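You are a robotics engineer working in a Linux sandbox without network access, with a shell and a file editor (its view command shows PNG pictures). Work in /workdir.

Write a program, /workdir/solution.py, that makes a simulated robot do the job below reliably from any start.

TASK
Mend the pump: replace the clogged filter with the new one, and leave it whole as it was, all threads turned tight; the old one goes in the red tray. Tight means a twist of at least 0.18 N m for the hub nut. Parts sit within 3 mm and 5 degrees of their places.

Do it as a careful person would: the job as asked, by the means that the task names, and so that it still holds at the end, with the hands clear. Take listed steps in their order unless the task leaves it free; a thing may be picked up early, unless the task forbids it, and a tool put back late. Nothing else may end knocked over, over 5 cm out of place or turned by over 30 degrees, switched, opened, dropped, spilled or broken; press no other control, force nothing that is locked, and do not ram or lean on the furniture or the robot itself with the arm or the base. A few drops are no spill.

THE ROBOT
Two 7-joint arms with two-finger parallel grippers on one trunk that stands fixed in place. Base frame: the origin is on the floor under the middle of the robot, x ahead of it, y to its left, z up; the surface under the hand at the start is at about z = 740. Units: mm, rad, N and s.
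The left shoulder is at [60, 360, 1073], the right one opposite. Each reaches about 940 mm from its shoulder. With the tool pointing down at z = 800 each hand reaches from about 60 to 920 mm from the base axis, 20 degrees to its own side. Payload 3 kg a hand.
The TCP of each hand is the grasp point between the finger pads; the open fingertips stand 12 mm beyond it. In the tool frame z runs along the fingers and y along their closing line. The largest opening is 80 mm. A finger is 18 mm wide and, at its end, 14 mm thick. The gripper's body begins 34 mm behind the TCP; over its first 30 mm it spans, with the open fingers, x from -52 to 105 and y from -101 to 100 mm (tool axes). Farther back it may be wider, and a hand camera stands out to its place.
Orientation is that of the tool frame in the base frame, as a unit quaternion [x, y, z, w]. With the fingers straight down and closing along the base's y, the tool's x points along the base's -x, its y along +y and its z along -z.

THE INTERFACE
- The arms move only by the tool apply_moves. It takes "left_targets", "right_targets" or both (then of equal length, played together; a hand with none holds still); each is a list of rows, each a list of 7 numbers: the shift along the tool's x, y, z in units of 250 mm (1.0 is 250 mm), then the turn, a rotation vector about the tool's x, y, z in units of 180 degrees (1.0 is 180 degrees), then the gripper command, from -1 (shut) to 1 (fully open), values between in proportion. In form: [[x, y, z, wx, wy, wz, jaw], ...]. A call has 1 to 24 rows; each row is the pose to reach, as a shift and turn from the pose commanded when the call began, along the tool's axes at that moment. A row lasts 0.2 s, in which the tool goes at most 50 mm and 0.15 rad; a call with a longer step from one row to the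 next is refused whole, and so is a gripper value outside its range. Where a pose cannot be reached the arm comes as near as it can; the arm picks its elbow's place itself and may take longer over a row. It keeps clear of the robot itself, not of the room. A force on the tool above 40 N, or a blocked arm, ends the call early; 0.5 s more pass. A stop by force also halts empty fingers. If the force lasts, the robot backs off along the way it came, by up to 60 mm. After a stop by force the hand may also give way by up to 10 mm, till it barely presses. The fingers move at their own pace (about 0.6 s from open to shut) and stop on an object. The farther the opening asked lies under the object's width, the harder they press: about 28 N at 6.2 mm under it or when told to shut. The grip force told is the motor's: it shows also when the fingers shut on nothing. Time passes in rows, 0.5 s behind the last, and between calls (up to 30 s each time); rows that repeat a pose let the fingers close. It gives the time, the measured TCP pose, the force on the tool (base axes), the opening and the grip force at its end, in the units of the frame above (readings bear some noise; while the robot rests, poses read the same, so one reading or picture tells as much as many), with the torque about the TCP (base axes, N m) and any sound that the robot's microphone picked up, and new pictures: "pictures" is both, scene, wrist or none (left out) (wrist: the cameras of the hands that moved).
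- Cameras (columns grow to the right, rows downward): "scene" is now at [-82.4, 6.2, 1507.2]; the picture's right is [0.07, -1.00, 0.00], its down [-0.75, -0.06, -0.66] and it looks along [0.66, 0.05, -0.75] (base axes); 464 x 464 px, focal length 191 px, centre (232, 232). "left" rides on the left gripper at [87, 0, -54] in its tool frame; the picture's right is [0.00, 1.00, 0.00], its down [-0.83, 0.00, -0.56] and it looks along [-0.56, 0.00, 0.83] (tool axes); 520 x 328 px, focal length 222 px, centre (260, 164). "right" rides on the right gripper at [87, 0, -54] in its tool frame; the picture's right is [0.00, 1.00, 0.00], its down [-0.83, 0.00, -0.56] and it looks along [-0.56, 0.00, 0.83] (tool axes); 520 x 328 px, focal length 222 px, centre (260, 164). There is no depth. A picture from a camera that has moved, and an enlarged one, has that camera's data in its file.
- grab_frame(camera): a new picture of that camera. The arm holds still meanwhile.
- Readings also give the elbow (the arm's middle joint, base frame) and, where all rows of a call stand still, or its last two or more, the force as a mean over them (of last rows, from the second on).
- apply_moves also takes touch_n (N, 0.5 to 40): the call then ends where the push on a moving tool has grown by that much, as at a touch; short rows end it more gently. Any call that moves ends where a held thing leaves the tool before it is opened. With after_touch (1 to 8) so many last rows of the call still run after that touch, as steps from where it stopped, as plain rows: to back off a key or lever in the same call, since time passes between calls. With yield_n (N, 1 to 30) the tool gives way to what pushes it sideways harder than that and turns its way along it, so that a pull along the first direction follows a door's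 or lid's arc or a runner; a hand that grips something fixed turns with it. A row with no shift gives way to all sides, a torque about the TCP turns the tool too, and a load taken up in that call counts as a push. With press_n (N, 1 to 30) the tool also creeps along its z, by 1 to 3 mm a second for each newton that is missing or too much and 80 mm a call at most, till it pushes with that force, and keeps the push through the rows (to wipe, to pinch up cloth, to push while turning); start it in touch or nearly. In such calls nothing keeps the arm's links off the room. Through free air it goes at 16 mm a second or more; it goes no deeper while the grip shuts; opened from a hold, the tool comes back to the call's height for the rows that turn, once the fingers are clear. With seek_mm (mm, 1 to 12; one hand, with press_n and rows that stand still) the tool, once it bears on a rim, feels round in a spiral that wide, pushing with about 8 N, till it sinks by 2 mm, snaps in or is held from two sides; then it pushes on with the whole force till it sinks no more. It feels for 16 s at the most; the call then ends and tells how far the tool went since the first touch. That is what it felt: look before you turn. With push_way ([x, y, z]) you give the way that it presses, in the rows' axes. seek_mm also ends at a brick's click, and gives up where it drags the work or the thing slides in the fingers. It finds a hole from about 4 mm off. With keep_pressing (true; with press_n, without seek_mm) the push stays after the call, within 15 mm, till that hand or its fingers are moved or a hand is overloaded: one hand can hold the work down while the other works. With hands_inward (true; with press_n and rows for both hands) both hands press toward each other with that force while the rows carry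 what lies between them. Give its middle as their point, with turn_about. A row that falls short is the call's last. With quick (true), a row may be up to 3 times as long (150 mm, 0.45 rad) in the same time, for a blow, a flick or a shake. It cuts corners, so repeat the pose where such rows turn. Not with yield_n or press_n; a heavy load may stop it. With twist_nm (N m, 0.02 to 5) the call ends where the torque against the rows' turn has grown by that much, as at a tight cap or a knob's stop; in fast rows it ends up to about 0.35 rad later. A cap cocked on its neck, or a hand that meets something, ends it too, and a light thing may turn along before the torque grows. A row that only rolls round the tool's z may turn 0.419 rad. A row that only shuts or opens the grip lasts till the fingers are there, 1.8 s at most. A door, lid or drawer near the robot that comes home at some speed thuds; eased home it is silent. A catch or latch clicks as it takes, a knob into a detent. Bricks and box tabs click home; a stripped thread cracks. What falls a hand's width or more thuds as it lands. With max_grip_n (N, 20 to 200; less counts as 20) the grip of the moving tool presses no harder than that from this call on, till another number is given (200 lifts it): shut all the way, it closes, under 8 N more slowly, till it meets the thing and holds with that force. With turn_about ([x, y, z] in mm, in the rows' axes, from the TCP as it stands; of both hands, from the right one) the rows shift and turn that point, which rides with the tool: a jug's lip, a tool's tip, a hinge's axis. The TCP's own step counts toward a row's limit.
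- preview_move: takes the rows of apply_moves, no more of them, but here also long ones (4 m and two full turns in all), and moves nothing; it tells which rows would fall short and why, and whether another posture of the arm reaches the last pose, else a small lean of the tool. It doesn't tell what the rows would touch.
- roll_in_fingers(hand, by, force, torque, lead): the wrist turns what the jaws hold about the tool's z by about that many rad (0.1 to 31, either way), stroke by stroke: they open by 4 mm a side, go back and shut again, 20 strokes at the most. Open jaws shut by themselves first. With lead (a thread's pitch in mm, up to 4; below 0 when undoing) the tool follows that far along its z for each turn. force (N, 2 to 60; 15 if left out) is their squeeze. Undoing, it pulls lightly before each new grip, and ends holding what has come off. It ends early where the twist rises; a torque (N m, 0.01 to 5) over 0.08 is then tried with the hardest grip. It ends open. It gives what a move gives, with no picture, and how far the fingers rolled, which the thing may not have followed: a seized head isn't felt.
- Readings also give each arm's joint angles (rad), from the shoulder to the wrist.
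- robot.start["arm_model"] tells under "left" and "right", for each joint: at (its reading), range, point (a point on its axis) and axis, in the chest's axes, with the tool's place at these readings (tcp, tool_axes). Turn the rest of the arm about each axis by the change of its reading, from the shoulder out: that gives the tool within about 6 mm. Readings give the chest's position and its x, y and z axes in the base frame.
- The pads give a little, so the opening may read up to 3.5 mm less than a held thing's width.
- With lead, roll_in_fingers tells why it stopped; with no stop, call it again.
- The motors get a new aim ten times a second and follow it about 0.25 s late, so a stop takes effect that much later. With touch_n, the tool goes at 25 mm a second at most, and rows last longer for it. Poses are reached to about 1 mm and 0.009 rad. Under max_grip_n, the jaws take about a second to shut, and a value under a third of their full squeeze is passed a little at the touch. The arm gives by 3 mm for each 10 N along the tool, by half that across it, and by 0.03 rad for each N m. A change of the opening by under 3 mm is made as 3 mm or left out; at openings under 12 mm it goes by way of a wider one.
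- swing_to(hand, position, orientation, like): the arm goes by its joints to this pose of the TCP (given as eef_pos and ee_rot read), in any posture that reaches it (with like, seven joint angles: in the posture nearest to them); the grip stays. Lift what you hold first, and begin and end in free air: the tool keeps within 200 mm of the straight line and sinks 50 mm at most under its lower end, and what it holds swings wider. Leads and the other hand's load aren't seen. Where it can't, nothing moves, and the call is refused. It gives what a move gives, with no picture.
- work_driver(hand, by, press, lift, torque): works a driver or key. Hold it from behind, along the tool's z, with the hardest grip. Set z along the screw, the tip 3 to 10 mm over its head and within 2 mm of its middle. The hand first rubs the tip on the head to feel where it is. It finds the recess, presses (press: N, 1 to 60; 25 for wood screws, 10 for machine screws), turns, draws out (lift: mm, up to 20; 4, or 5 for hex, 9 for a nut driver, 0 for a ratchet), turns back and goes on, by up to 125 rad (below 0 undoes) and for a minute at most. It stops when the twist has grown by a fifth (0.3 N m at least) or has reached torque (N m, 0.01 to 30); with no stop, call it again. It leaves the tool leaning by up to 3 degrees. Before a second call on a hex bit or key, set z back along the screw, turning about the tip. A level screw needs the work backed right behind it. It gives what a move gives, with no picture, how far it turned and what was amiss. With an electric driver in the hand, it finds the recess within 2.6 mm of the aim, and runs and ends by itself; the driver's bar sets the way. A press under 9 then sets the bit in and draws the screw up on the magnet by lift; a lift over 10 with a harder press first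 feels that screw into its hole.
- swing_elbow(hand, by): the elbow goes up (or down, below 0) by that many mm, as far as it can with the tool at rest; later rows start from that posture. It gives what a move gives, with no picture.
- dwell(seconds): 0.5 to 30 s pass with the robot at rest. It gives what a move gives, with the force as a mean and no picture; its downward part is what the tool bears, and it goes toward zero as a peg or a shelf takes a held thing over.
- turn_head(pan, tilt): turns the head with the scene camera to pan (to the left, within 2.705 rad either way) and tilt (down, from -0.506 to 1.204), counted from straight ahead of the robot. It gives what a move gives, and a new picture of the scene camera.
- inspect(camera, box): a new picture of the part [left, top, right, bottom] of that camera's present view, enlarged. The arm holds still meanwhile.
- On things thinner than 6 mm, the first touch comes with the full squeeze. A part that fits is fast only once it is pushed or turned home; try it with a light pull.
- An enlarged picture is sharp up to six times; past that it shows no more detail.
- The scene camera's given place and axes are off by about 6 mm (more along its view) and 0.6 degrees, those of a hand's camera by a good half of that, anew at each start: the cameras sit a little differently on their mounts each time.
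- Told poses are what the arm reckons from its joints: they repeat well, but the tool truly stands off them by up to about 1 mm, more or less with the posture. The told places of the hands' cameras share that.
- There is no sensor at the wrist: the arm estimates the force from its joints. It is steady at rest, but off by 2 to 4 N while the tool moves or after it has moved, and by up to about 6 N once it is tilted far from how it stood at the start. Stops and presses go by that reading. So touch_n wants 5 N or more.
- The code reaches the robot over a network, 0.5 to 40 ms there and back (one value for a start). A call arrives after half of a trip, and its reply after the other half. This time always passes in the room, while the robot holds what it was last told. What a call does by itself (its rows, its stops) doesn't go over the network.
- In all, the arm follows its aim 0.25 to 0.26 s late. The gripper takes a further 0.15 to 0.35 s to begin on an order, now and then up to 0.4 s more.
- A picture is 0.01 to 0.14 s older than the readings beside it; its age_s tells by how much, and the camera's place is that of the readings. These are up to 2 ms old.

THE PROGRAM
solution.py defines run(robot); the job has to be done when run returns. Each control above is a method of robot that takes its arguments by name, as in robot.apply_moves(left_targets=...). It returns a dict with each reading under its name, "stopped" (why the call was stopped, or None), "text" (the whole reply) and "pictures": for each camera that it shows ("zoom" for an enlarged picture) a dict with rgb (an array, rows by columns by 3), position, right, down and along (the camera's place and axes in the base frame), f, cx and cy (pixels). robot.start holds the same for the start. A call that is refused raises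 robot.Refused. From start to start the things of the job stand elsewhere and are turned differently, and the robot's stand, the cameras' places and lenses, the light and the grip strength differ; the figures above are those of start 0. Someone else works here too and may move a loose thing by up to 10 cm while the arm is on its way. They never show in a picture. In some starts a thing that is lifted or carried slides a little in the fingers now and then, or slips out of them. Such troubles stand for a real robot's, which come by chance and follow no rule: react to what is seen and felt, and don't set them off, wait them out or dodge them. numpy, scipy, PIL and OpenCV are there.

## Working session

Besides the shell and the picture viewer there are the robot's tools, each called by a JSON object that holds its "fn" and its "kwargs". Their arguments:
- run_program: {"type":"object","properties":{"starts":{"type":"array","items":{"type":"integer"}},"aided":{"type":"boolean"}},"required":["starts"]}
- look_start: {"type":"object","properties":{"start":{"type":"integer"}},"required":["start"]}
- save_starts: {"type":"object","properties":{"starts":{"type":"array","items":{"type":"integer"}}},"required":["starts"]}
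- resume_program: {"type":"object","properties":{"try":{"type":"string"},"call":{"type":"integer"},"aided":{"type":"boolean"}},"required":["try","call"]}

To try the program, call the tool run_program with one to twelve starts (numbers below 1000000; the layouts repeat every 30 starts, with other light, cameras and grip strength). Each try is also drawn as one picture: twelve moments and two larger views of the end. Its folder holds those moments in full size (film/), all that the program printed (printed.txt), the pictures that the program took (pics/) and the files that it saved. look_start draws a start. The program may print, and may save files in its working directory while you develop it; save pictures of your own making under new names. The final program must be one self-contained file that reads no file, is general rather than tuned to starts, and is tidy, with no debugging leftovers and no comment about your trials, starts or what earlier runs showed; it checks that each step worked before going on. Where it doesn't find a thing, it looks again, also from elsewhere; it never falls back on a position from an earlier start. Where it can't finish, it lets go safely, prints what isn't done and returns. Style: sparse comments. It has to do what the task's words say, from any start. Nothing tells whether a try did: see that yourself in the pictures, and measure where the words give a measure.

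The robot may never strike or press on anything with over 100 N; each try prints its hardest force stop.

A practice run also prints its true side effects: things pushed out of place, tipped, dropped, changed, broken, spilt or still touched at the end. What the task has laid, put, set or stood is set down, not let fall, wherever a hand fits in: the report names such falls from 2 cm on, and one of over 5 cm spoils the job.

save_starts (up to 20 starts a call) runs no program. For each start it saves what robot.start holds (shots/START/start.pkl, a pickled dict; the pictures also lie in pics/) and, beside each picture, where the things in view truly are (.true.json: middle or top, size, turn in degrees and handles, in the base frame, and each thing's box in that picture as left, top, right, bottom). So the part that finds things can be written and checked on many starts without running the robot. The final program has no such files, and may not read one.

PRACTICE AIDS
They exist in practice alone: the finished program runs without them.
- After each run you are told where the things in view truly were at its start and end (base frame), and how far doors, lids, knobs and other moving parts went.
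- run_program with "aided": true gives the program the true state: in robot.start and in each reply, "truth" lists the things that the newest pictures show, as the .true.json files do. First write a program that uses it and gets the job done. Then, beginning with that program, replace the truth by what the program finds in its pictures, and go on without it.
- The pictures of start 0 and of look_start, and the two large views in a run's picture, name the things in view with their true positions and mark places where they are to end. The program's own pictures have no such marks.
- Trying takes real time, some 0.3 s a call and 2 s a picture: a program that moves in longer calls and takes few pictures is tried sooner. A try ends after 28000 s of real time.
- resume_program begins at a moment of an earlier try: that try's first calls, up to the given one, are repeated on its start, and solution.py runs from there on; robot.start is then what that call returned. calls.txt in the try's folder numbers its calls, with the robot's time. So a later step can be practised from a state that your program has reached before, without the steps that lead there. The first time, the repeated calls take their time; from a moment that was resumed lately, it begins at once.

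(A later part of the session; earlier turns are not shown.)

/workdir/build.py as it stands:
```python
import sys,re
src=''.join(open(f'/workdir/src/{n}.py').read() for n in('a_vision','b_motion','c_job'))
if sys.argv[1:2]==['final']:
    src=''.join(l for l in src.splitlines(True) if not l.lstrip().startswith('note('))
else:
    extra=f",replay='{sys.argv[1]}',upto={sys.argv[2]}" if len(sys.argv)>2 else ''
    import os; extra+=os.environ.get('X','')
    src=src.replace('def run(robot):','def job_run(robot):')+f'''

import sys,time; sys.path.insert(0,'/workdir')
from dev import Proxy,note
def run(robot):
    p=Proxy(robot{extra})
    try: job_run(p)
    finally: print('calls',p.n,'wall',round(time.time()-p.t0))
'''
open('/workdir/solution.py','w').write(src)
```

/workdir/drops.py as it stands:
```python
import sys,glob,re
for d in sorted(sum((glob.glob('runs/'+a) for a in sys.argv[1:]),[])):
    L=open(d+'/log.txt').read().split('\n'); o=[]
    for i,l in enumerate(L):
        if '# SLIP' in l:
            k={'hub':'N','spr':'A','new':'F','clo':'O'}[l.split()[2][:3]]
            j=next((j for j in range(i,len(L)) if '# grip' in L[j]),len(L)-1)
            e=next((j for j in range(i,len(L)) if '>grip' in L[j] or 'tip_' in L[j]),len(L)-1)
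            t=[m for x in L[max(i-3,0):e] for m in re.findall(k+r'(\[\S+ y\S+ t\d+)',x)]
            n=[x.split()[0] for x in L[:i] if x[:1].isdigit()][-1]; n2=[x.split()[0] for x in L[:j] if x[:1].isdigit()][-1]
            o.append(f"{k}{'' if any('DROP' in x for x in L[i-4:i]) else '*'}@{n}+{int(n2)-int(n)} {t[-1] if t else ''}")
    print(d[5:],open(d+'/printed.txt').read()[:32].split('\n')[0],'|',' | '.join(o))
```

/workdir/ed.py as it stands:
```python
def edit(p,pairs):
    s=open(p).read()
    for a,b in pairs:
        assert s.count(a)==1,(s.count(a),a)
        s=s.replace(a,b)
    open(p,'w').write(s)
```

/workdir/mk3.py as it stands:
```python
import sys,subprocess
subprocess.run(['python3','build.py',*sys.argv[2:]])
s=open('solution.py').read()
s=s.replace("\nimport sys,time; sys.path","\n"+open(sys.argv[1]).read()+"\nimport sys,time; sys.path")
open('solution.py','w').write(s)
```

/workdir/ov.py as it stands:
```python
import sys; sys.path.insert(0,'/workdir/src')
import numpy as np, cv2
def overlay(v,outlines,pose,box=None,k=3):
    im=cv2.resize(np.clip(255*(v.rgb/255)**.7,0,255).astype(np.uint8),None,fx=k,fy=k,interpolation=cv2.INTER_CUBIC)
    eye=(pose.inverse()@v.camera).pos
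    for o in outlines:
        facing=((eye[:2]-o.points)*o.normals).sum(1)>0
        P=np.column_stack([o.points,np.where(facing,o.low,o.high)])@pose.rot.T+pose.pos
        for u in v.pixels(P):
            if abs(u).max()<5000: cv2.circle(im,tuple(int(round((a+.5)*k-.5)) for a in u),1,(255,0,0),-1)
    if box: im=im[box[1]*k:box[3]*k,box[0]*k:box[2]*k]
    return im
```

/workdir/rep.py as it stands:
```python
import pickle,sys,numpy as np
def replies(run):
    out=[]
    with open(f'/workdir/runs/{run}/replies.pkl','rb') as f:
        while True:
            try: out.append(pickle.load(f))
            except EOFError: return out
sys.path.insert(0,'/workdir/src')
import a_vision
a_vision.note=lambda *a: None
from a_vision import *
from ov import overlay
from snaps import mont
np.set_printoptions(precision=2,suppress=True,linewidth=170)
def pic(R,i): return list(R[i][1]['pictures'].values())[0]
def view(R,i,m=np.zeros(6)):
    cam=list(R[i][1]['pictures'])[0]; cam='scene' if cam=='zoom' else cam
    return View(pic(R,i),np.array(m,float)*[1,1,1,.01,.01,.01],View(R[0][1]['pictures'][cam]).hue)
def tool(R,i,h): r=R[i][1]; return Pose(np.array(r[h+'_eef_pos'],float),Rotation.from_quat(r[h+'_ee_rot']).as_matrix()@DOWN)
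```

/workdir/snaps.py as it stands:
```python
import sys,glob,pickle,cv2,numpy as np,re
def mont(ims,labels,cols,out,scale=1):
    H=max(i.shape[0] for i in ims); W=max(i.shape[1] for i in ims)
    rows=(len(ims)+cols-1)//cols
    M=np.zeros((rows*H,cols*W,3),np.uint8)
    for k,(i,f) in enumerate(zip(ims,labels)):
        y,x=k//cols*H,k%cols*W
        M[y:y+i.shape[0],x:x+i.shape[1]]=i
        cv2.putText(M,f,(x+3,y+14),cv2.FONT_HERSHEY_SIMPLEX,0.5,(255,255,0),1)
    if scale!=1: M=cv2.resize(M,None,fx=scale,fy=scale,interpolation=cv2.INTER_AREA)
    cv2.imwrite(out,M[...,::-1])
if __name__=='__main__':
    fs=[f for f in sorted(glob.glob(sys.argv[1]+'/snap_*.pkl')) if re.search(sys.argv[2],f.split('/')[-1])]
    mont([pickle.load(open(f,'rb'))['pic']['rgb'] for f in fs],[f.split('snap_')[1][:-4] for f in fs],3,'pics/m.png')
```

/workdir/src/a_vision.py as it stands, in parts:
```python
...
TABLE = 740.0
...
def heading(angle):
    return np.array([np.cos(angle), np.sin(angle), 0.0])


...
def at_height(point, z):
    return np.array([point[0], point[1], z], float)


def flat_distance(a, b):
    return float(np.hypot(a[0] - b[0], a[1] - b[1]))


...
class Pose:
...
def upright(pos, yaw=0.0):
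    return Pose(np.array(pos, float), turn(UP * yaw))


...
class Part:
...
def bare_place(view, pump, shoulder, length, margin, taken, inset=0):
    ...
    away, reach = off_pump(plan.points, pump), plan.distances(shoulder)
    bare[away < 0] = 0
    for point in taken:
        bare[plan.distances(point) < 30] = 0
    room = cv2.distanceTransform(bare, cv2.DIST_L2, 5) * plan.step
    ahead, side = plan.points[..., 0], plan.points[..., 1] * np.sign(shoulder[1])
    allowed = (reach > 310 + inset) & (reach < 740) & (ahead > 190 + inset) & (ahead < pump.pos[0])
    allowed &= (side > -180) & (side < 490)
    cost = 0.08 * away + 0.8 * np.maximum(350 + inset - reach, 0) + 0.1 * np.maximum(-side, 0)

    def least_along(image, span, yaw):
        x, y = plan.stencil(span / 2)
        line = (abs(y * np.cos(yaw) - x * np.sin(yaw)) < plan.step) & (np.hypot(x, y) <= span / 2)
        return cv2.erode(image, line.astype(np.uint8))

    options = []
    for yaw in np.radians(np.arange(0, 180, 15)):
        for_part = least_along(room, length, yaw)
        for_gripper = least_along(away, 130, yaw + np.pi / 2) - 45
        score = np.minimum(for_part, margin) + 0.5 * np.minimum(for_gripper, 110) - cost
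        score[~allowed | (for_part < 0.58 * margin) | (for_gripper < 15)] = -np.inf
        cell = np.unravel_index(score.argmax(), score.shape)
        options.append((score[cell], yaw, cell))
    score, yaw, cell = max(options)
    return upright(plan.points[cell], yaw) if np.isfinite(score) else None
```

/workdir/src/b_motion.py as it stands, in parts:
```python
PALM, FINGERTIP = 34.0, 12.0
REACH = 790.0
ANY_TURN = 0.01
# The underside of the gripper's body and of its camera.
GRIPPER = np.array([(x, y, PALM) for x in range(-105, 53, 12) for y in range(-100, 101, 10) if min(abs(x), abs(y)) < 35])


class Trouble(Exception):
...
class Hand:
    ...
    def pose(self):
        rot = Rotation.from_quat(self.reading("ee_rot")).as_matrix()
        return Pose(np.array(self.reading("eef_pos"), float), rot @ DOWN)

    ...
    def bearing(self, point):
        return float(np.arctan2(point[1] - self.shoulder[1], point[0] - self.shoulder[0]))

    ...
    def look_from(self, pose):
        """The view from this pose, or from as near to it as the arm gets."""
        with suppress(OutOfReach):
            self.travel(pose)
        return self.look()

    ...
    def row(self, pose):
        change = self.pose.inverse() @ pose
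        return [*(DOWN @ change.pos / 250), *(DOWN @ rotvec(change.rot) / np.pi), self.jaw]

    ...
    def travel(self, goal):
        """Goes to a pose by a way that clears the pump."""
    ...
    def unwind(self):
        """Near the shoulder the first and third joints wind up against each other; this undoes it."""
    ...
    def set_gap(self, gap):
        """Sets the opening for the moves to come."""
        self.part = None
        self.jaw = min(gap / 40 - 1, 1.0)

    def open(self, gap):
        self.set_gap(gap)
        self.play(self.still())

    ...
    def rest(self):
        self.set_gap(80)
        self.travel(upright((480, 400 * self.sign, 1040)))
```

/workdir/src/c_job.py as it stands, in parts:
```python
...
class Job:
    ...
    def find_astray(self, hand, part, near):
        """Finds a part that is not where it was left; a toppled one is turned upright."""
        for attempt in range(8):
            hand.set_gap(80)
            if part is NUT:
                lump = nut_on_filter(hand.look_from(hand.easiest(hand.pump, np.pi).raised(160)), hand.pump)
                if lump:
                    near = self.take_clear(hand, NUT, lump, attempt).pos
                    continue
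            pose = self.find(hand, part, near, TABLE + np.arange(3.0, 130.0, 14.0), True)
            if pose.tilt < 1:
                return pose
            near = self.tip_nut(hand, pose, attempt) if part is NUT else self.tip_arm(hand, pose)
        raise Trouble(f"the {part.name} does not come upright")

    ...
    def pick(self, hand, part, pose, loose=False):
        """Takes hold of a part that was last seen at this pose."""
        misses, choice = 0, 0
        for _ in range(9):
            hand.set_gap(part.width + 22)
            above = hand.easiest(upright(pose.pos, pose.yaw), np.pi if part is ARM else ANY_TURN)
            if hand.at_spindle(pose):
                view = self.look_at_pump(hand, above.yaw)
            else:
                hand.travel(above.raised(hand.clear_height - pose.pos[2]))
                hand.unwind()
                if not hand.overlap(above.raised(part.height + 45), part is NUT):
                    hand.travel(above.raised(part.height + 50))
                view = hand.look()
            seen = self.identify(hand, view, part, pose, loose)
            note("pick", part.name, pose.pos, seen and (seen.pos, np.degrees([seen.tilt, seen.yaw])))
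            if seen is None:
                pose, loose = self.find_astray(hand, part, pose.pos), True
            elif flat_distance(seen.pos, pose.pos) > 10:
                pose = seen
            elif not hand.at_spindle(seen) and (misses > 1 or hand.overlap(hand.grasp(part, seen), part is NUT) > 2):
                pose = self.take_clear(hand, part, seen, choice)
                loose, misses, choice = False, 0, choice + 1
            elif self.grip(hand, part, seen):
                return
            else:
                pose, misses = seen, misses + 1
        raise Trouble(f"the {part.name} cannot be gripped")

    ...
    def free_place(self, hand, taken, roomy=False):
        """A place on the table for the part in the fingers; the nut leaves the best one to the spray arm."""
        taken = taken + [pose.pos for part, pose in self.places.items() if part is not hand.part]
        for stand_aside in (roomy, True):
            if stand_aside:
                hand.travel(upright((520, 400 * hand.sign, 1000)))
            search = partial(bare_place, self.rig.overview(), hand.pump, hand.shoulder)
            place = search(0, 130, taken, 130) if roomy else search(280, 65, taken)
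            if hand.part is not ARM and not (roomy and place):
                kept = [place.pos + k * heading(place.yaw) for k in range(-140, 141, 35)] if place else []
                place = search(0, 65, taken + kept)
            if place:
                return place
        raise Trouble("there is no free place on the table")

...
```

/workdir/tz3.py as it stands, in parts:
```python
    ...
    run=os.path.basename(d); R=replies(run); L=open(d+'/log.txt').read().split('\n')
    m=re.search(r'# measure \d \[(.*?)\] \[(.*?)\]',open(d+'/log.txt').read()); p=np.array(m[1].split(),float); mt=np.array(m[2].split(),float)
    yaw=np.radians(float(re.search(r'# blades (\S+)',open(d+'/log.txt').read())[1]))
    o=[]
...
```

```bash
cd /workdir && cat > moved.py <<'EOF'
import glob,re,numpy as np
seen=set(); RN=[];RA=[];n=0
for d in sorted(glob.glob('runs/0[0-3]*')):
    try: L=open(d+'/log.txt').read().split('\n')
    except: continue
    s=d.split('_')[1]; last={}; st=''
    if 'fit_arm' in ''.join(L) or 'lay_arm_on' in ''.join(L): n+=1
    for i,l in enumerate(L):
        if l[:1].isdigit() and 'grab' not in l and 'inspect' not in l: st=l
        for k,v in re.findall(r'([NAFTBPO])\[(\S+)\] y',l):
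            p=np.array(v.split(','),float)
            if k in last and abs(p[2]-last[k][2])<3 and p[2]<(805 if k=='P' else 770) and np.linalg.norm(p-last[k])>25 and (s,k) not in seen and 'g 0.0' not in st:
                seen.add((s,k)); print(d[5:],k,last[k],p,'reach',*[round(np.hypot(q[0]-60,q[1]+360)) for q in (last[k],p)],st.split()[0],st.split()[2])
            if k in 'NA' and 'let_go>open' in st and p[2]<760 and int(d[5:8]) in(26,36): (RN if k=='N' else RA).append(round(np.hypot(p[0]-60,p[1]+360)))
            last[k]=p
print(n,RN,RA)
EOF
python3 moved.py
```

```text
014_start0 N [ 504. -246.  749.] [ 477. -174.  749.] reach 458 457 70 pick>travel>go
016_start2 A [ 378. -571.  750.] [ 396. -523.  750.] reach 382 373 165 pick>travel>go
018_start1 A [ 319. -119.  750.] [ 326. -218.  750.] reach 354 302 158 pick>travel>go
019_start15 N [271. -79. 749.] [305. -15. 749.] reach 351 423 183 pick>travel>go
025_start21 N [416. 210. 756.] [430. 237. 755.] reach 672 702 91 tip_nut>let_go>open
026_start24 A [ 341. -160.  750.] [ 308. -103.  750.] reach 345 357 165 pick>travel>go
027_start24 N [284.  38. 749.] [268.  58. 749.] reach 457 467 229 find_astray>tip_arm>feel
029_start42 A [ 414. -275.  750.] [ 361. -193.  750.] reach 364 344 180 pick>travel>go
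036_start43 A [ 400. -208.  750.] [ 409. -132.  750.] reach 372 417 166 pick>travel>go
037_start60 A [ 431. -254.  750.] [ 423. -173.  750.] reach 386 408 163 pick>travel>go
039_start52 N [276.   4. 749.] [301.  79. 749.] reach 423 501 258 pick>travel>go
70 [442, 350, 474, 438, 445, 492, 537, 433, 417, 355, 351, 369, 494, 456, 464, 469] []
```

```bash
cd /workdir && cat > e4.py <<'EOF'
def job_run(robot):
    job=Job(robot); h=job.right
    job.left.rest(); h.rest(); h.pump=upright((900,0,801))
    for b in (0.0,0.6,1.0):
      for aside in (0.3,1.6,-1.0):
        p=at_height(h.shoulder+380*heading(b),TABLE)
        h.travel(upright(at_height(p,950),b)); h.unwind(); h.travel(upright(at_height(p,890),b+aside))
        o=[]
        for z in (890,760):
            rs=list(range(360,199,-10))
            rows=[h.row(upright(at_height(p,z),b+aside))]+[h.row(upright(at_height(h.shoulder+r*heading(b),z),b+aside)) for r in rs]
            r=robot.r.preview_move(right_targets=[[float(v) for v in w] for w in rows])
            m=re.findall(r'row (\d+): ([^;)]*)',r['text'])
            o.append((rs[int(m[0][0])-2],m[0][1][:32]) if m else 'ok')
        print(b,aside,o)
import re
EOF
python3 mk3.py e4.py; cat > tz4.py <<'EOF'
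from rep import *
import glob,re,os,inspect
src=inspect.getsource(a_vision.bare_place)
F=[]
for pref in (350,390):
    g=dict(a_vision.__dict__); exec(src.replace('350 + inset',f'{pref} + inset').replace('return upright(plan.points[cell], yaw) if','return (upright(plan.points[cell], yaw),least_along(room,length,yaw)[cell],least_along(away,130,yaw+np.pi/2)[cell]) if'),g); F.append(g['bare_place'])
seen={}; sh=np.array([60,-360,1073.])
for d in sorted(glob.glob('runs/0[123]*')):
    run=os.path.basename(d); s=int(run.split('start')[1])%30
    if s in seen or not os.path.exists(d+'/replies.pkl'): continue
    T=open(d+'/log.txt').read()
    m=re.search(r'# measure \d \[(.*?)\]',T); b=re.search(r'# blades (\S+)',T); c=re.findall(r'^(\d+) inspect scene remove_(?:arm|nut)>free',T,re.M)
    if not(m and b and len(c)==2): continue
    R=replies(run); seen[s]=1
    pump=upright(np.array(m[1].split(),float),np.radians(float(b[1]))); o=[]
    for f in F:
        v=view(R,int(c[0])); p=f(v,pump,sh,280,65,[]); kept=[p[0].pos+k*heading(p[0].yaw) for k in range(-140,141,35)] if p else []
        n=f(v,pump,sh,0,65,kept); a=f(view(R,int(c[1])),pump,sh,280,65,[n[0].pos])
        o.append(' '.join(f"{k}{flat_distance(q[0].pos,sh):.0f}/{q[1]:.0f}/{q[2]:.0f}" if q else 'None' for k,q in(('N',n),('A',a))))
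    print(s,' | '.join(o))
EOF
python3 tz4.py
```

```text
4 N456/66/183 A560/66/231 | N456/66/183 A560/66/231
5 N379/80/155 A382/66/157 | N392/80/155 A407/67/155
6 N456/69/155 A505/66/157 | N456/69/155 A505/66/157
8 N441/70/155 A439/64/155 | N441/70/155 A439/64/155
1 N415/84/155 A351/65/227 | N392/66/231 A508/68/154
10 N350/66/124 A351/67/294 | N391/64/110 A391/48/281
12 N374/76/155 A375/64/352 | N409/84/156 A594/66/156
13 N390/68/155 A350/66/220 | N390/97/155 A394/65/277
7 N416/85/155 A370/66/217 | N416/92/155 A391/66/220
9 N393/87/155 A368/67/156 | N393/115/155 A391/66/194
11 N457/66/155 A386/66/162 | N460/66/155 A389/64/156
14 N351/65/148 A447/68/155 | N538/66/155 A438/64/155
15 N351/64/133 A347/65/283 | N390/69/80 A389/39/263
16 N400/73/155 A353/66/168 | N391/65/142 A412/60/187
17 N492/68/155 A386/67/163 | N492/68/155 A392/64/158
18 N457/117/155 A399/69/155 | N457/117/155 A399/69/155
19 N524/122/155 A456/66/155 | N524/122/155 A456/66/155
20 N515/68/155 A378/65/155 | N515/68/155 A411/66/155
22 N419/66/193 A411/66/164 | N419/66/193 A411/66/164
23 N531/67/156 A453/70/155 | N531/67/156 A453/70/155
24 N437/66/159 A349/64/149 | N397/66/229 A510/66/302
25 N400/68/155 A417/67/157 | N400/68/155 A417/67/157
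26 N445/80/156 A388/76/156 | N445/70/156 A391/67/156
27 N391/88/155 A362/66/156 | N391/88/155 A401/67/157
28 N483/88/155 A418/72/156 | N483/88/155 A418/72/156
29 N537/68/154 A403/68/157 | N537/68/154 A403/68/157
21 N475/71/155 A379/66/158 | N407/65/155 A427/60/179
0 N440/64/138 A386/66/158 | N440/64/138 A392/65/165
2 N350/68/141 A351/73/155 | N390/68/126 A391/66/202
3 N434/69/156 A385/66/159 | N424/70/156 A390/65/164
```

{"fn": "run_program", "kwargs": {"starts": [47], "aided": true}}

```text
start 47: the program ran to its end; ended at 45 s after 38 calls; force stops 0; side effects: none; picture: runs/043_start47/film.png
truly, at the start (base frame, mm): dishwasher pump middle [635.0, 24.0, 801.0], turned -116.0 degrees; new filter middle [619.0, 309.0, 763.0], turned 20.0 degrees; blue spray arm middle [644.0, 41.0, 838.0], turned -116.0 degrees; hub nut middle [644.0, 41.0, 857.0], turned -116.0 degrees; clogged filter middle [644.0, 41.0, 809.0], turned -116.0 degrees; dwp scrap top [542.0, -307.0, 744.0], turned -52.0 degrees; spare part board middle [561.0, 296.0, 744.0], turned -96.0 degrees; red tray middle [542.0, -307.0, 752.0], turned -52.0 degrees
truly, at the end (base frame, mm): dishwasher pump middle [635.0, 24.0, 801.0], turned -116.0 degrees; new filter middle [619.0, 309.0, 763.0], turned 20.0 degrees; blue spray arm middle [644.0, 41.0, 838.0], turned -116.0 degrees; hub nut middle [644.0, 41.0, 857.0], turned -116.0 degrees; clogged filter middle [644.0, 41.0, 809.0], turned -116.0 degrees; spare part board middle [561.0, 296.0, 744.0], turned -96.0 degrees; red tray middle [542.0, -307.0, 752.0], turned -52.0 degrees
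0.0 0.3 [(250, 'joint 2, 4 at its end (1 is at t'), (200, 'joint 4, 6 at its end (1 is at t')]
0.0 1.6 [(250, 'joint 4 at its end (1 is at the '), (200, 'joint 4, 6 at its end (1 is at t')]
0.0 -1.0 [(250, 'joint 4 at its end (1 is at the '), 'ok']
0.6 0.3 [(250, 'joint 2, 4 at its end (1 is at t'), (200, "the arm would meet the robot's b")]
0.6 1.6 [(250, 'joint 4 at its end (1 is at the '), (200, 'joint 4, 6 at its end (1 is at t')]
0.6 -1.0 [(250, 'joint 2, 4 at its end (1 is at t'), 'ok']
1.0 0.3 [(250, 'joint 4 at its end (1 is at the '), (200, "the arm would meet the robot's b")]
1.0 1.6 [(250, 'joint 4 at its end (1 is at the '), (200, "the arm would meet the robot's b")]
1.0 -1.0 [(260, 'joint 4 at its end (1 is at the '), 'ok']
calls 20 wall 31
```

```bash
cd /workdir && cat > ch.py <<'EOF'
from ed import edit
edit('src/a_vision.py',[('np.maximum(350 + inset - reach, 0)','np.maximum(370 + inset - reach, 0)')])
edit('src/b_motion.py',[
('REACH = 790.0\n','NEAREST, REACH = 285.0, 790.0\n'),
('''        with suppress(OutOfReach):
            self.travel(pose)
''','''        outward = max(NEAREST - flat_distance(pose.pos, self.shoulder), 0) * heading(self.bearing(pose.pos))
        with suppress(OutOfReach):
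            self.travel(Pose(pose.pos + outward, pose.rot))
'''),
('''GRIPPER = np.array([(x, y, PALM) for x in range(-105, 53, 12) for y in range(-100, 101, 10) if min(abs(x), abs(y)) < 35])
''','''GRIPPER = np.array([(x, y, PALM) for x in range(-105, 53, 12) for y in range(-100, 101, 10)
                    if min(abs(x), abs(y)) < 35])
'''),
])
edit('src/c_job.py',[
('''        for attempt in range(8):
            hand.set_gap(80)''','''        for attempt in range(12):
            hand.set_gap(80)'''),
('''        misses, choice = 0, 0
        for _ in range(9):''','''        misses, choice = 0, 0
        for _ in range(12):'''),
])
EOF
python3 ch.py && cp -r src keep/src_044 && X=",drop={'hub nut':.6,'spray arm':.4,'new filter':.4,'clogged filter':.4},salt=9" python3 build.py
```

```text
(no output)
```

{"fn": "run_program", "kwargs": {"starts": [61,62,63,64,65,66,67,68,69,70,72,75], "aided": true}}

```text
start 61: the program ran to its end; ended at 433 s after 275 calls; force stops 0; side effects: none; picture: runs/044_start61/film.png
truly, at the start (base frame, mm): dishwasher pump middle [522.0, -70.0, 801.0], turned -90.0 degrees; new filter middle [543.0, 171.0, 763.0], turned -85.0 degrees; blue spray arm middle [522.0, -51.0, 838.0], turned -90.0 degrees; hub nut middle [522.0, -51.0, 857.0], turned -90.0 degrees; clogged filter middle [522.0, -51.0, 809.0], turned -90.0 degrees; dwp scrap top [536.0, -350.0, 744.0], turned -101.0 degrees; red tray middle [536.0, -350.0, 752.0], turned -101.0 degrees; spare part board middle [492.0, 192.0, 744.0], turned -72.0 degrees; pump leaflet middle [852.0, 8.0, 873.0], turned -73.0 degrees
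truly, at the end (base frame, mm): dishwasher pump middle [521.0, -70.0, 801.0], turned -89.0 degrees; new filter middle [521.0, -51.0, 810.0], turned -30.0 degrees; blue spray arm middle [520.0, -50.0, 838.0], turned -90.0 degrees; hub nut middle [521.0, -51.0, 857.0], turned 95.0 degrees; clogged filter middle [538.0, -349.0, 759.0], turned -123.0 degrees; dwp scrap top [537.0, -349.0, 744.0], turned -102.0 degrees; red tray middle [537.0, -349.0, 752.0], turned -102.0 degrees; spare part board middle [492.0, 192.0, 744.0], turned -72.0 degrees; kitchen scale middle [570.0, 755.0, 889.0], turned 90.0 degrees
The pump is mended.
calls 275 wall 546

start 62: the program ran to its end; ended at 596 s after 392 calls; force stops 0; side effects: none; picture: runs/044_start62/film.png
truly, at the start (base frame, mm): dishwasher pump middle [490.0, 8.0, 801.0], turned -46.0 degrees; new filter middle [625.0, 332.0, 763.0], turned 61.0 degrees; blue spray arm middle [476.0, 22.0, 838.0], turned -46.0 degrees; hub nut middle [476.0, 22.0, 857.0], turned -46.0 degrees; clogged filter middle [476.0, 22.0, 809.0], turned -46.0 degrees; dwp scrap top [609.0, -337.0, 744.0], turned -110.0 degrees; spare part board middle [557.0, 307.0, 744.0], turned -77.0 degrees; red tray middle [609.0, -337.0, 752.0], turned -110.0 degrees; pump leaflet middle [865.0, 50.0, 873.0], turned -86.0 degrees
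truly, at the end (base frame, mm): dishwasher pump middle [490.0, 8.0, 801.0], turned -46.0 degrees; new filter middle [477.0, 21.0, 810.0], turned 11.0 degrees; blue spray arm middle [476.0, 21.0, 838.0], turned -46.0 degrees; hub nut middle [476.0, 22.0, 857.0], turned -156.0 degrees; clogged filter middle [612.0, -337.0, 759.0], turned -85.0 degrees; dwp scrap top [609.0, -337.0, 744.0], turned -110.0 degrees; spare part board middle [557.0, 307.0, 744.0], turned -77.0 degrees; red tray middle [609.0, -337.0, 752.0], turned -110.0 degrees; kitchen scale middle [570.0, 805.0, 889.0], turned 90.0 degrees
The pump is mended.
calls 392 wall 630

start 63: the program ran to its end; ended at 493 s after 309 calls; force stops 1, the hardest at 41 N; side effects: none; picture: runs/044_start63/film.png
truly, at the start (base frame, mm): dishwasher pump middle [590.0, 2.0, 801.0], turned -63.0 degrees; new filter middle [660.0, 274.0, 763.0], turned 97.0 degrees; blue spray arm middle [582.0, 19.0, 838.0], turned -63.0 degrees; hub nut middle [582.0, 19.0, 857.0], turned -63.0 degrees; clogged filter middle [582.0, 19.0, 809.0], turned -63.0 degrees; dwp scrap top [590.0, -305.0, 744.0], turned -85.0 degrees; red tray middle [590.0, -305.0, 752.0], turned -85.0 degrees; spare part board middle [616.0, 297.0, 744.0], turned -88.0 degrees
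truly, at the end (base frame, mm): dishwasher pump middle [587.0, 7.0, 801.0], turned -68.0 degrees; new filter middle [580.0, 24.0, 810.0], turned 52.0 degrees; blue spray arm middle [580.0, 24.0, 838.0], turned -71.0 degrees; hub nut middle [491.0, -336.0, 749.0], turned 114.0 degrees; clogged filter middle [592.0, -303.0, 759.0], turned -90.0 degrees; dwp scrap top [590.0, -305.0, 744.0], turned -85.0 degrees; red tray middle [590.0, -305.0, 752.0], turned -85.0 degrees; spare part board middle [616.0, 297.0, 744.0], turned -88.0 degrees
Stopped: the hub nut does not go onto the spindle. Not done: screw the hub nut on tight; take the hands clear.
calls 309 wall 552

start 64: the program ran to its end; ended at 456 s after 293 calls; force stops 0; side effects: none; picture: runs/044_start64/film.png
truly, at the start (base frame, mm): dishwasher pump middle [629.0, 61.0, 801.0], turned -74.0 degrees; new filter middle [700.0, 411.0, 763.0], turned 6.0 degrees; blue spray arm middle [624.0, 80.0, 838.0], turned -74.0 degrees; hub nut middle [624.0, 80.0, 857.0], turned -74.0 degrees; clogged filter middle [624.0, 80.0, 809.0], turned -74.0 degrees; dwp scrap top [556.0, -210.0, 744.0], turned -79.0 degrees; red tray middle [556.0, -210.0, 752.0], turned -79.0 degrees; spare part board middle [630.0, 407.0, 744.0], turned -108.0 degrees
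truly, at the end (base frame, mm): dishwasher pump middle [629.0, 61.0, 801.0], turned -74.0 degrees; new filter middle [624.0, 79.0, 809.0], turned -14.0 degrees; blue spray arm middle [624.0, 80.0, 838.0], turned -75.0 degrees; hub nut middle [624.0, 80.0, 857.0], turned 130.0 degrees; clogged filter middle [558.0, -211.0, 759.0], turned -95.0 degrees; dwp scrap top [556.0, -210.0, 744.0], turned -79.0 degrees; spare part board middle [630.0, 407.0, 744.0], turned -108.0 degrees; red tray middle [556.0, -210.0, 752.0], turned -79.0 degrees; iron heat dial middle [441.0, -835.0, 939.0], turned to 0.0 degrees (shut 0.0, open 270.0)
truly, parts that move: iron heat dial turns from 0 (shut) to 270 (open) degrees: 0 at the start, 0 to 0 on the way, 0 at the end
The pump is mended.
calls 293 wall 542

start 65: the program ran to its end; ended at 447 s after 289 calls; force stops 0; side effects: none; picture: runs/044_start65/film.png
truly, at the start (base frame, mm): dishwasher pump middle [533.0, -114.0, 801.0], turned -68.0 degrees; new filter middle [568.0, 248.0, 763.0], turned 116.0 degrees; blue spray arm middle [526.0, -96.0, 838.0], turned -68.0 degrees; hub nut middle [526.0, -96.0, 857.0], turned -68.0 degrees; clogged filter middle [526.0, -96.0, 809.0], turned -68.0 degrees; dwp scrap top [614.0, -388.0, 744.0], turned -96.0 degrees; spare part board middle [607.0, 257.0, 744.0], turned -73.0 degrees; red tray middle [614.0, -388.0, 752.0], turned -96.0 degrees; pump leaflet middle [839.0, -22.0, 873.0], turned -97.0 degrees
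truly, at the end (base frame, mm): dishwasher pump middle [533.0, -114.0, 801.0], turned -68.0 degrees; new filter middle [526.0, -96.0, 810.0], turned 113.0 degrees; blue spray arm middle [526.0, -96.0, 838.0], turned -68.0 degrees; hub nut middle [526.0, -96.0, 857.0], turned 138.0 degrees; clogged filter middle [620.0, -387.0, 759.0], turned -99.0 degrees; dwp scrap top [618.0, -388.0, 744.0], turned -96.0 degrees; red tray middle [618.0, -388.0, 752.0], turned -96.0 degrees; kitchen scale middle [570.0, 705.0, 889.0], turned 90.0 degrees; spare part board middle [607.0, 257.0, 744.0], turned -73.0 degrees
The pump is mended.
calls 289 wall 520

start 66: the program ran to its end; ended at 431 s after 276 calls; force stops 0; side effects: none; picture: runs/044_start66/film.png
truly, at the start (base frame, mm): dishwasher pump middle [683.0, -30.0, 801.0], turned -42.0 degrees; new filter middle [773.0, 361.0, 763.0], turned -72.0 degrees; blue spray arm middle [669.0, -17.0, 838.0], turned -42.0 degrees; hub nut middle [669.0, -17.0, 857.0], turned -42.0 degrees; clogged filter middle [669.0, -17.0, 809.0], turned -42.0 degrees; dwp scrap top [734.0, -306.0, 744.0], turned -114.0 degrees; spare part board middle [689.0, 352.0, 744.0], turned -90.0 degrees; red tray middle [734.0, -306.0, 752.0], turned -114.0 degrees
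truly, at the end (base frame, mm): dishwasher pump middle [683.0, -30.0, 801.0], turned -41.0 degrees; new filter middle [669.0, -17.0, 810.0], turned -42.0 degrees; blue spray arm middle [669.0, -17.0, 838.0], turned -42.0 degrees; hub nut middle [668.0, -17.0, 857.0], turned 160.0 degrees; clogged filter middle [736.0, -303.0, 759.0], turned -66.0 degrees; dwp scrap top [734.0, -306.0, 744.0], turned -114.0 degrees; spare part board middle [689.0, 352.0, 744.0], turned -90.0 degrees; red tray middle [734.0, -306.0, 752.0], turned -114.0 degrees
The pump is mended.
calls 276 wall 518

start 67: the program ran to its end; ended at 437 s after 298 calls; force stops 0; side effects: none; picture: runs/044_start67/film.png
truly, at the start (base frame, mm): dishwasher pump middle [573.0, 4.0, 801.0], turned -93.0 degrees; new filter middle [699.0, 250.0, 762.0], turned 82.0 degrees; blue spray arm middle [574.0, 23.0, 838.0], turned -93.0 degrees; hub nut middle [574.0, 23.0, 857.0], turned -93.0 degrees; clogged filter middle [574.0, 23.0, 809.0], turned -93.0 degrees; dwp scrap top [569.0, -267.0, 744.0], turned -107.0 degrees; red tray middle [569.0, -267.0, 752.0], turned -107.0 degrees; spare part board middle [637.0, 330.0, 744.0], turned -110.0 degrees
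truly, at the end (base frame, mm): dishwasher pump middle [572.0, 5.0, 801.0], turned -92.0 degrees; new filter middle [573.0, 24.0, 810.0], turned 91.0 degrees; blue spray arm middle [573.0, 24.0, 838.0], turned -93.0 degrees; hub nut middle [573.0, 24.0, 857.0], turned 117.0 degrees; clogged filter middle [571.0, -265.0, 759.0], turned -119.0 degrees; dwp scrap top [569.0, -267.0, 744.0], turned -107.0 degrees; red tray middle [569.0, -267.0, 752.0], turned -107.0 degrees; spare part board middle [637.0, 330.0, 744.0], turned -110.0 degrees
The pump is mended.
calls 298 wall 528

start 68: the program ran to its end; ended at 448 s after 300 calls; force stops 0; side effects: none; picture: runs/044_start68/film.png
truly, at the start (base frame, mm): dishwasher pump middle [639.0, -9.0, 801.0], turned -85.0 degrees; new filter middle [749.0, 326.0, 763.0], turned 36.0 degrees; blue spray arm middle [637.0, 10.0, 838.0], turned -85.0 degrees; hub nut middle [637.0, 10.0, 857.0], turned -85.0 degrees; clogged filter middle [637.0, 10.0, 809.0], turned -85.0 degrees; dwp scrap top [652.0, -271.0, 744.0], turned -113.0 degrees; red tray middle [652.0, -271.0, 752.0], turned -113.0 degrees; spare part board middle [720.0, 245.0, 744.0], turned -94.0 degrees
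truly, at the end (base frame, mm): dishwasher pump middle [639.0, -8.0, 801.0], turned -84.0 degrees; new filter middle [637.0, 11.0, 810.0], turned 36.0 degrees; blue spray arm middle [636.0, 11.0, 838.0], turned -84.0 degrees; hub nut middle [637.0, 11.0, 857.0], turned 97.0 degrees; clogged filter middle [655.0, -272.0, 759.0], turned -105.0 degrees; dwp scrap top [652.0, -271.0, 744.0], turned -113.0 degrees; red tray middle [652.0, -271.0, 752.0], turned -113.0 degrees; spare part board middle [720.0, 245.0, 744.0], turned -94.0 degrees
The pump is mended.
calls 300 wall 570

start 69: the program ran to its end; ended at 587 s after 407 calls; force stops 0; side effects: dwp filter old was dropped, not set down; picture: runs/044_start69/film.png
truly, at the start (base frame, mm): dishwasher pump middle [570.0, 6.0, 801.0], turned -130.0 degrees; new filter middle [640.0, 294.0, 762.0], turned -108.0 degrees; blue spray arm middle [582.0, 20.0, 838.0], turned -130.0 degrees; hub nut middle [582.0, 20.0, 857.0], turned -130.0 degrees; clogged filter middle [582.0, 20.0, 809.0], turned -130.0 degrees; dwp scrap top [606.0, -383.0, 744.0], turned -111.0 degrees; red tray middle [606.0, -383.0, 752.0], turned -111.0 degrees; spare part board middle [552.0, 269.0, 744.0], turned -83.0 degrees; pump leaflet middle [888.0, 20.0, 873.0], turned -97.0 degrees
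truly, at the end (base frame, mm): dishwasher pump middle [569.0, 6.0, 801.0], turned -130.0 degrees; new filter middle [581.0, 21.0, 810.0], turned -129.0 degrees; blue spray arm middle [582.0, 21.0, 838.0], turned 49.0 degrees; hub nut middle [581.0, 21.0, 857.0], turned 72.0 degrees; clogged filter middle [609.0, -382.0, 759.0], turned -168.0 degrees; dwp scrap top [606.0, -383.0, 744.0], turned -111.0 degrees; red tray middle [606.0, -383.0, 752.0], turned -111.0 degrees; spare part board middle [552.0, 269.0, 744.0], turned -83.0 degrees; kitchen scale middle [570.0, 755.0, 889.0], turned 90.0 degrees
The pump is mended.
calls 407 wall 706

start 70: the program ran to its end; ended at 411 s after 258 calls; force stops 0; side effects: none; picture: runs/044_start70/film.png
truly, at the start (base frame, mm): dishwasher pump middle [489.0, -52.0, 801.0], turned -52.0 degrees; new filter middle [574.0, 318.0, 763.0], turned 89.0 degrees; blue spray arm middle [477.0, -37.0, 838.0], turned -52.0 degrees; hub nut middle [477.0, -37.0, 857.0], turned -52.0 degrees; clogged filter middle [477.0, -37.0, 809.0], turned -52.0 degrees; dwp scrap top [513.0, -358.0, 744.0], turned -92.0 degrees; red tray middle [513.0, -358.0, 752.0], turned -92.0 degrees; spare part board middle [606.0, 236.0, 744.0], turned -96.0 degrees; pump leaflet middle [838.0, -1.0, 873.0], turned -98.0 degrees
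truly, at the end (base frame, mm): dishwasher pump middle [488.0, -52.0, 801.0], turned -52.0 degrees; new filter middle [477.0, -38.0, 810.0], turned 69.0 degrees; blue spray arm middle [476.0, -37.0, 838.0], turned -52.0 degrees; hub nut middle [477.0, -37.0, 857.0], turned 141.0 degrees; clogged filter middle [515.0, -359.0, 759.0], turned -95.0 degrees; dwp scrap top [513.0, -358.0, 744.0], turned -92.0 degrees; red tray middle [513.0, -358.0, 752.0], turned -92.0 degrees; spare part board middle [606.0, 236.0, 744.0], turned -96.0 degrees; kitchen scale middle [570.0, 755.0, 889.0], turned 90.0 degrees
truly, parts that move: iron heat dial turns from 0 (shut) to 270 (open) degrees: 0 at the start, 0 to 0 on the way, 0 at the end
The pump is mended.
calls 258 wall 508

start 72: the program ran to its end; ended at 485 s after 328 calls; force stops 0; side effects: none; picture: runs/044_start72/film.png
truly, at the start (base frame, mm): dishwasher pump middle [524.0, 0.0, 801.0], turned -138.0 degrees; new filter middle [549.0, 332.0, 763.0], turned -151.0 degrees; blue spray arm middle [538.0, 13.0, 838.0], turned -138.0 degrees; hub nut middle [538.0, 13.0, 857.0], turned -138.0 degrees; clogged filter middle [538.0, 13.0, 809.0], turned -138.0 degrees; dwp scrap top [615.0, -306.0, 744.0], turned -62.0 degrees; red tray middle [615.0, -306.0, 752.0], turned -62.0 degrees; spare part board middle [546.0, 298.0, 744.0], turned -107.0 degrees; pump leaflet middle [852.0, 113.0, 873.0], turned -86.0 degrees
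truly, at the end (base frame, mm): dishwasher pump middle [523.0, 0.0, 801.0], turned -138.0 degrees; new filter middle [538.0, 12.0, 810.0], turned 162.0 degrees; blue spray arm middle [538.0, 13.0, 838.0], turned -138.0 degrees; hub nut middle [538.0, 13.0, 857.0], turned 58.0 degrees; clogged filter middle [617.0, -303.0, 759.0], turned -174.0 degrees; dwp scrap top [615.0, -306.0, 744.0], turned -62.0 degrees; spare part board middle [546.0, 298.0, 744.0], turned -107.0 degrees; red tray middle [615.0, -306.0, 752.0], turned -62.0 degrees; kitchen scale middle [570.0, 805.0, 889.0], turned 90.0 degrees
The pump is mended.
calls 328 wall 556

start 75: the program ran to its end; ended at 298 s after 219 calls; force stops 0; side effects: dwp nut on the floor; picture: runs/044_start75/film.png
truly, at the start (base frame, mm): dishwasher pump middle [493.0, -46.0, 801.0], turned -72.0 degrees; new filter middle [547.0, 333.0, 763.0], turned -64.0 degrees; blue spray arm middle [487.0, -27.0, 838.0], turned -72.0 degrees; hub nut middle [487.0, -27.0, 857.0], turned -72.0 degrees; clogged filter middle [487.0, -27.0, 809.0], turned -72.0 degrees; dwp scrap top [495.0, -355.0, 744.0], turned -91.0 degrees; red tray middle [495.0, -355.0, 752.0], turned -91.0 degrees; spare part board middle [570.0, 268.0, 744.0], turned -107.0 degrees; pump leaflet middle [846.0, 64.0, 873.0], turned -93.0 degrees
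truly, at the end (base frame, mm): dishwasher pump middle [493.0, -45.0, 801.0], turned -72.0 degrees; new filter middle [547.0, 333.0, 763.0], turned -64.0 degrees; blue spray arm middle [487.0, -27.0, 838.0], turned -72.0 degrees; hub nut middle [256.0, 89.0, 9.0], turned 172.0 degrees; clogged filter middle [487.0, -27.0, 809.0], turned -72.0 degrees; dwp scrap top [495.0, -355.0, 744.0], turned -91.0 degrees; red tray middle [495.0, -355.0, 752.0], turned -91.0 degrees; spare part board middle [570.0, 268.0, 744.0], turned -107.0 degrees; kitchen scale middle [570.0, 755.0, 889.0], turned 90.0 degrees
Stopped: the hub nut is not to be found. Not done: take the hub nut off; take the spray arm off; put the clogged filter in the red tray; fit the new filter; put the spray arm back; screw the hub nut on tight; take the hands clear.
calls 219 wall 322
```

```bash
cd /workdir; ls; wc -l src/*; python3 drops.py '044*' | head -80
```

```text
__pycache__
al.sh
build.py
ch.py
dev.py
drops.py
e1.py
e2.py
e3.py
e4.py
ed.py
exp_reasm.py
keep
lg.sh
lib.py
meas.py
meas2.py
mk3.py
mkexp.py
mont.py
moved.py
ortho.py
ov.py
pics
real.py
rep.py
ribs.pkl
runs
shots
sm.sh
snaps.py
solution.py
src
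st.py
start0
t.png
t1.py
t2.py
t3.py
t4.py
t5.py
t6.py
t7.py
tab.py
tf.py
tf2.py
tf3.py
tf4.py
tf5.py
tf6.py
tif.py
tn.py
tn2.py
tp.py
tq.py
tq2.py
trib.py
trib2.py
ttray.py
ttray2.py
tv.py
tw.py
tz.py
tz2.py
tz3.py
tz4.py
  543 src/a_vision.py
  269 src/b_motion.py
  616 src/c_job.py
 1428 total
044_start61 The pump is mended. | A@81+12 [436,-366,773] y165 t9
044_start62 The pump is mended. | N@65+66 [251,-4,750] y-111 t180 | O@184+11 [612,-338,759] y-85 t0 | F*@233+11 [624,332,763] y59 t0 | A@271+10 [438,-267,750] y-136 t0 | N@305+11 [476,22,864] y-132 t0
044_start63 Stopped: the hub nut does not go | N@66+18 [349,-58,749] y165 t0 | O@130+8 [581,18,811] y-60 t1 | A*@201+11 [417,-194,750] y-105 t0 | N@233+28 [491,-84,749] y157 t0
044_start64 The pump is mended. | N@191+33 [379,68,749] y166 t0
044_start65 The pump is mended. | O@115+11 [618,-387,759] y-99 t0 | N@214+10 [526,-96,864] y164 t0
044_start66 The pump is mended. | F@149+12 [701,114,755] y-91 t0
044_start67 The pump is mended. | 
044_start68 The pump is mended. | A@85+11 [481,-262,750] y-105 t0
044_start69 The pump is mended. | N@68+18 [316,-55,749] y110 t0 | A@107+11 [432,-271,750] y-141 t0 | O@148+10 [613,-387,759] y-168 t0 | F@201+9 [582,20,826] y-129 t3 | A@236+34 [416,-263,750] y91 t0
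044_start70 The pump is mended. | 
044_start72 The pump is mended. | N@66+18 [265,-8,749] y109 t0 | O*@131+8 [537,12,826] y-141 t1 | F@178+10 [550,334,763] y-151 t0 | A@219+8 [538,12,838] y-138 t0
044_start75 Stopped: the hub nut is not to b | N@72+147 [261,59,749] y-39 t180
```

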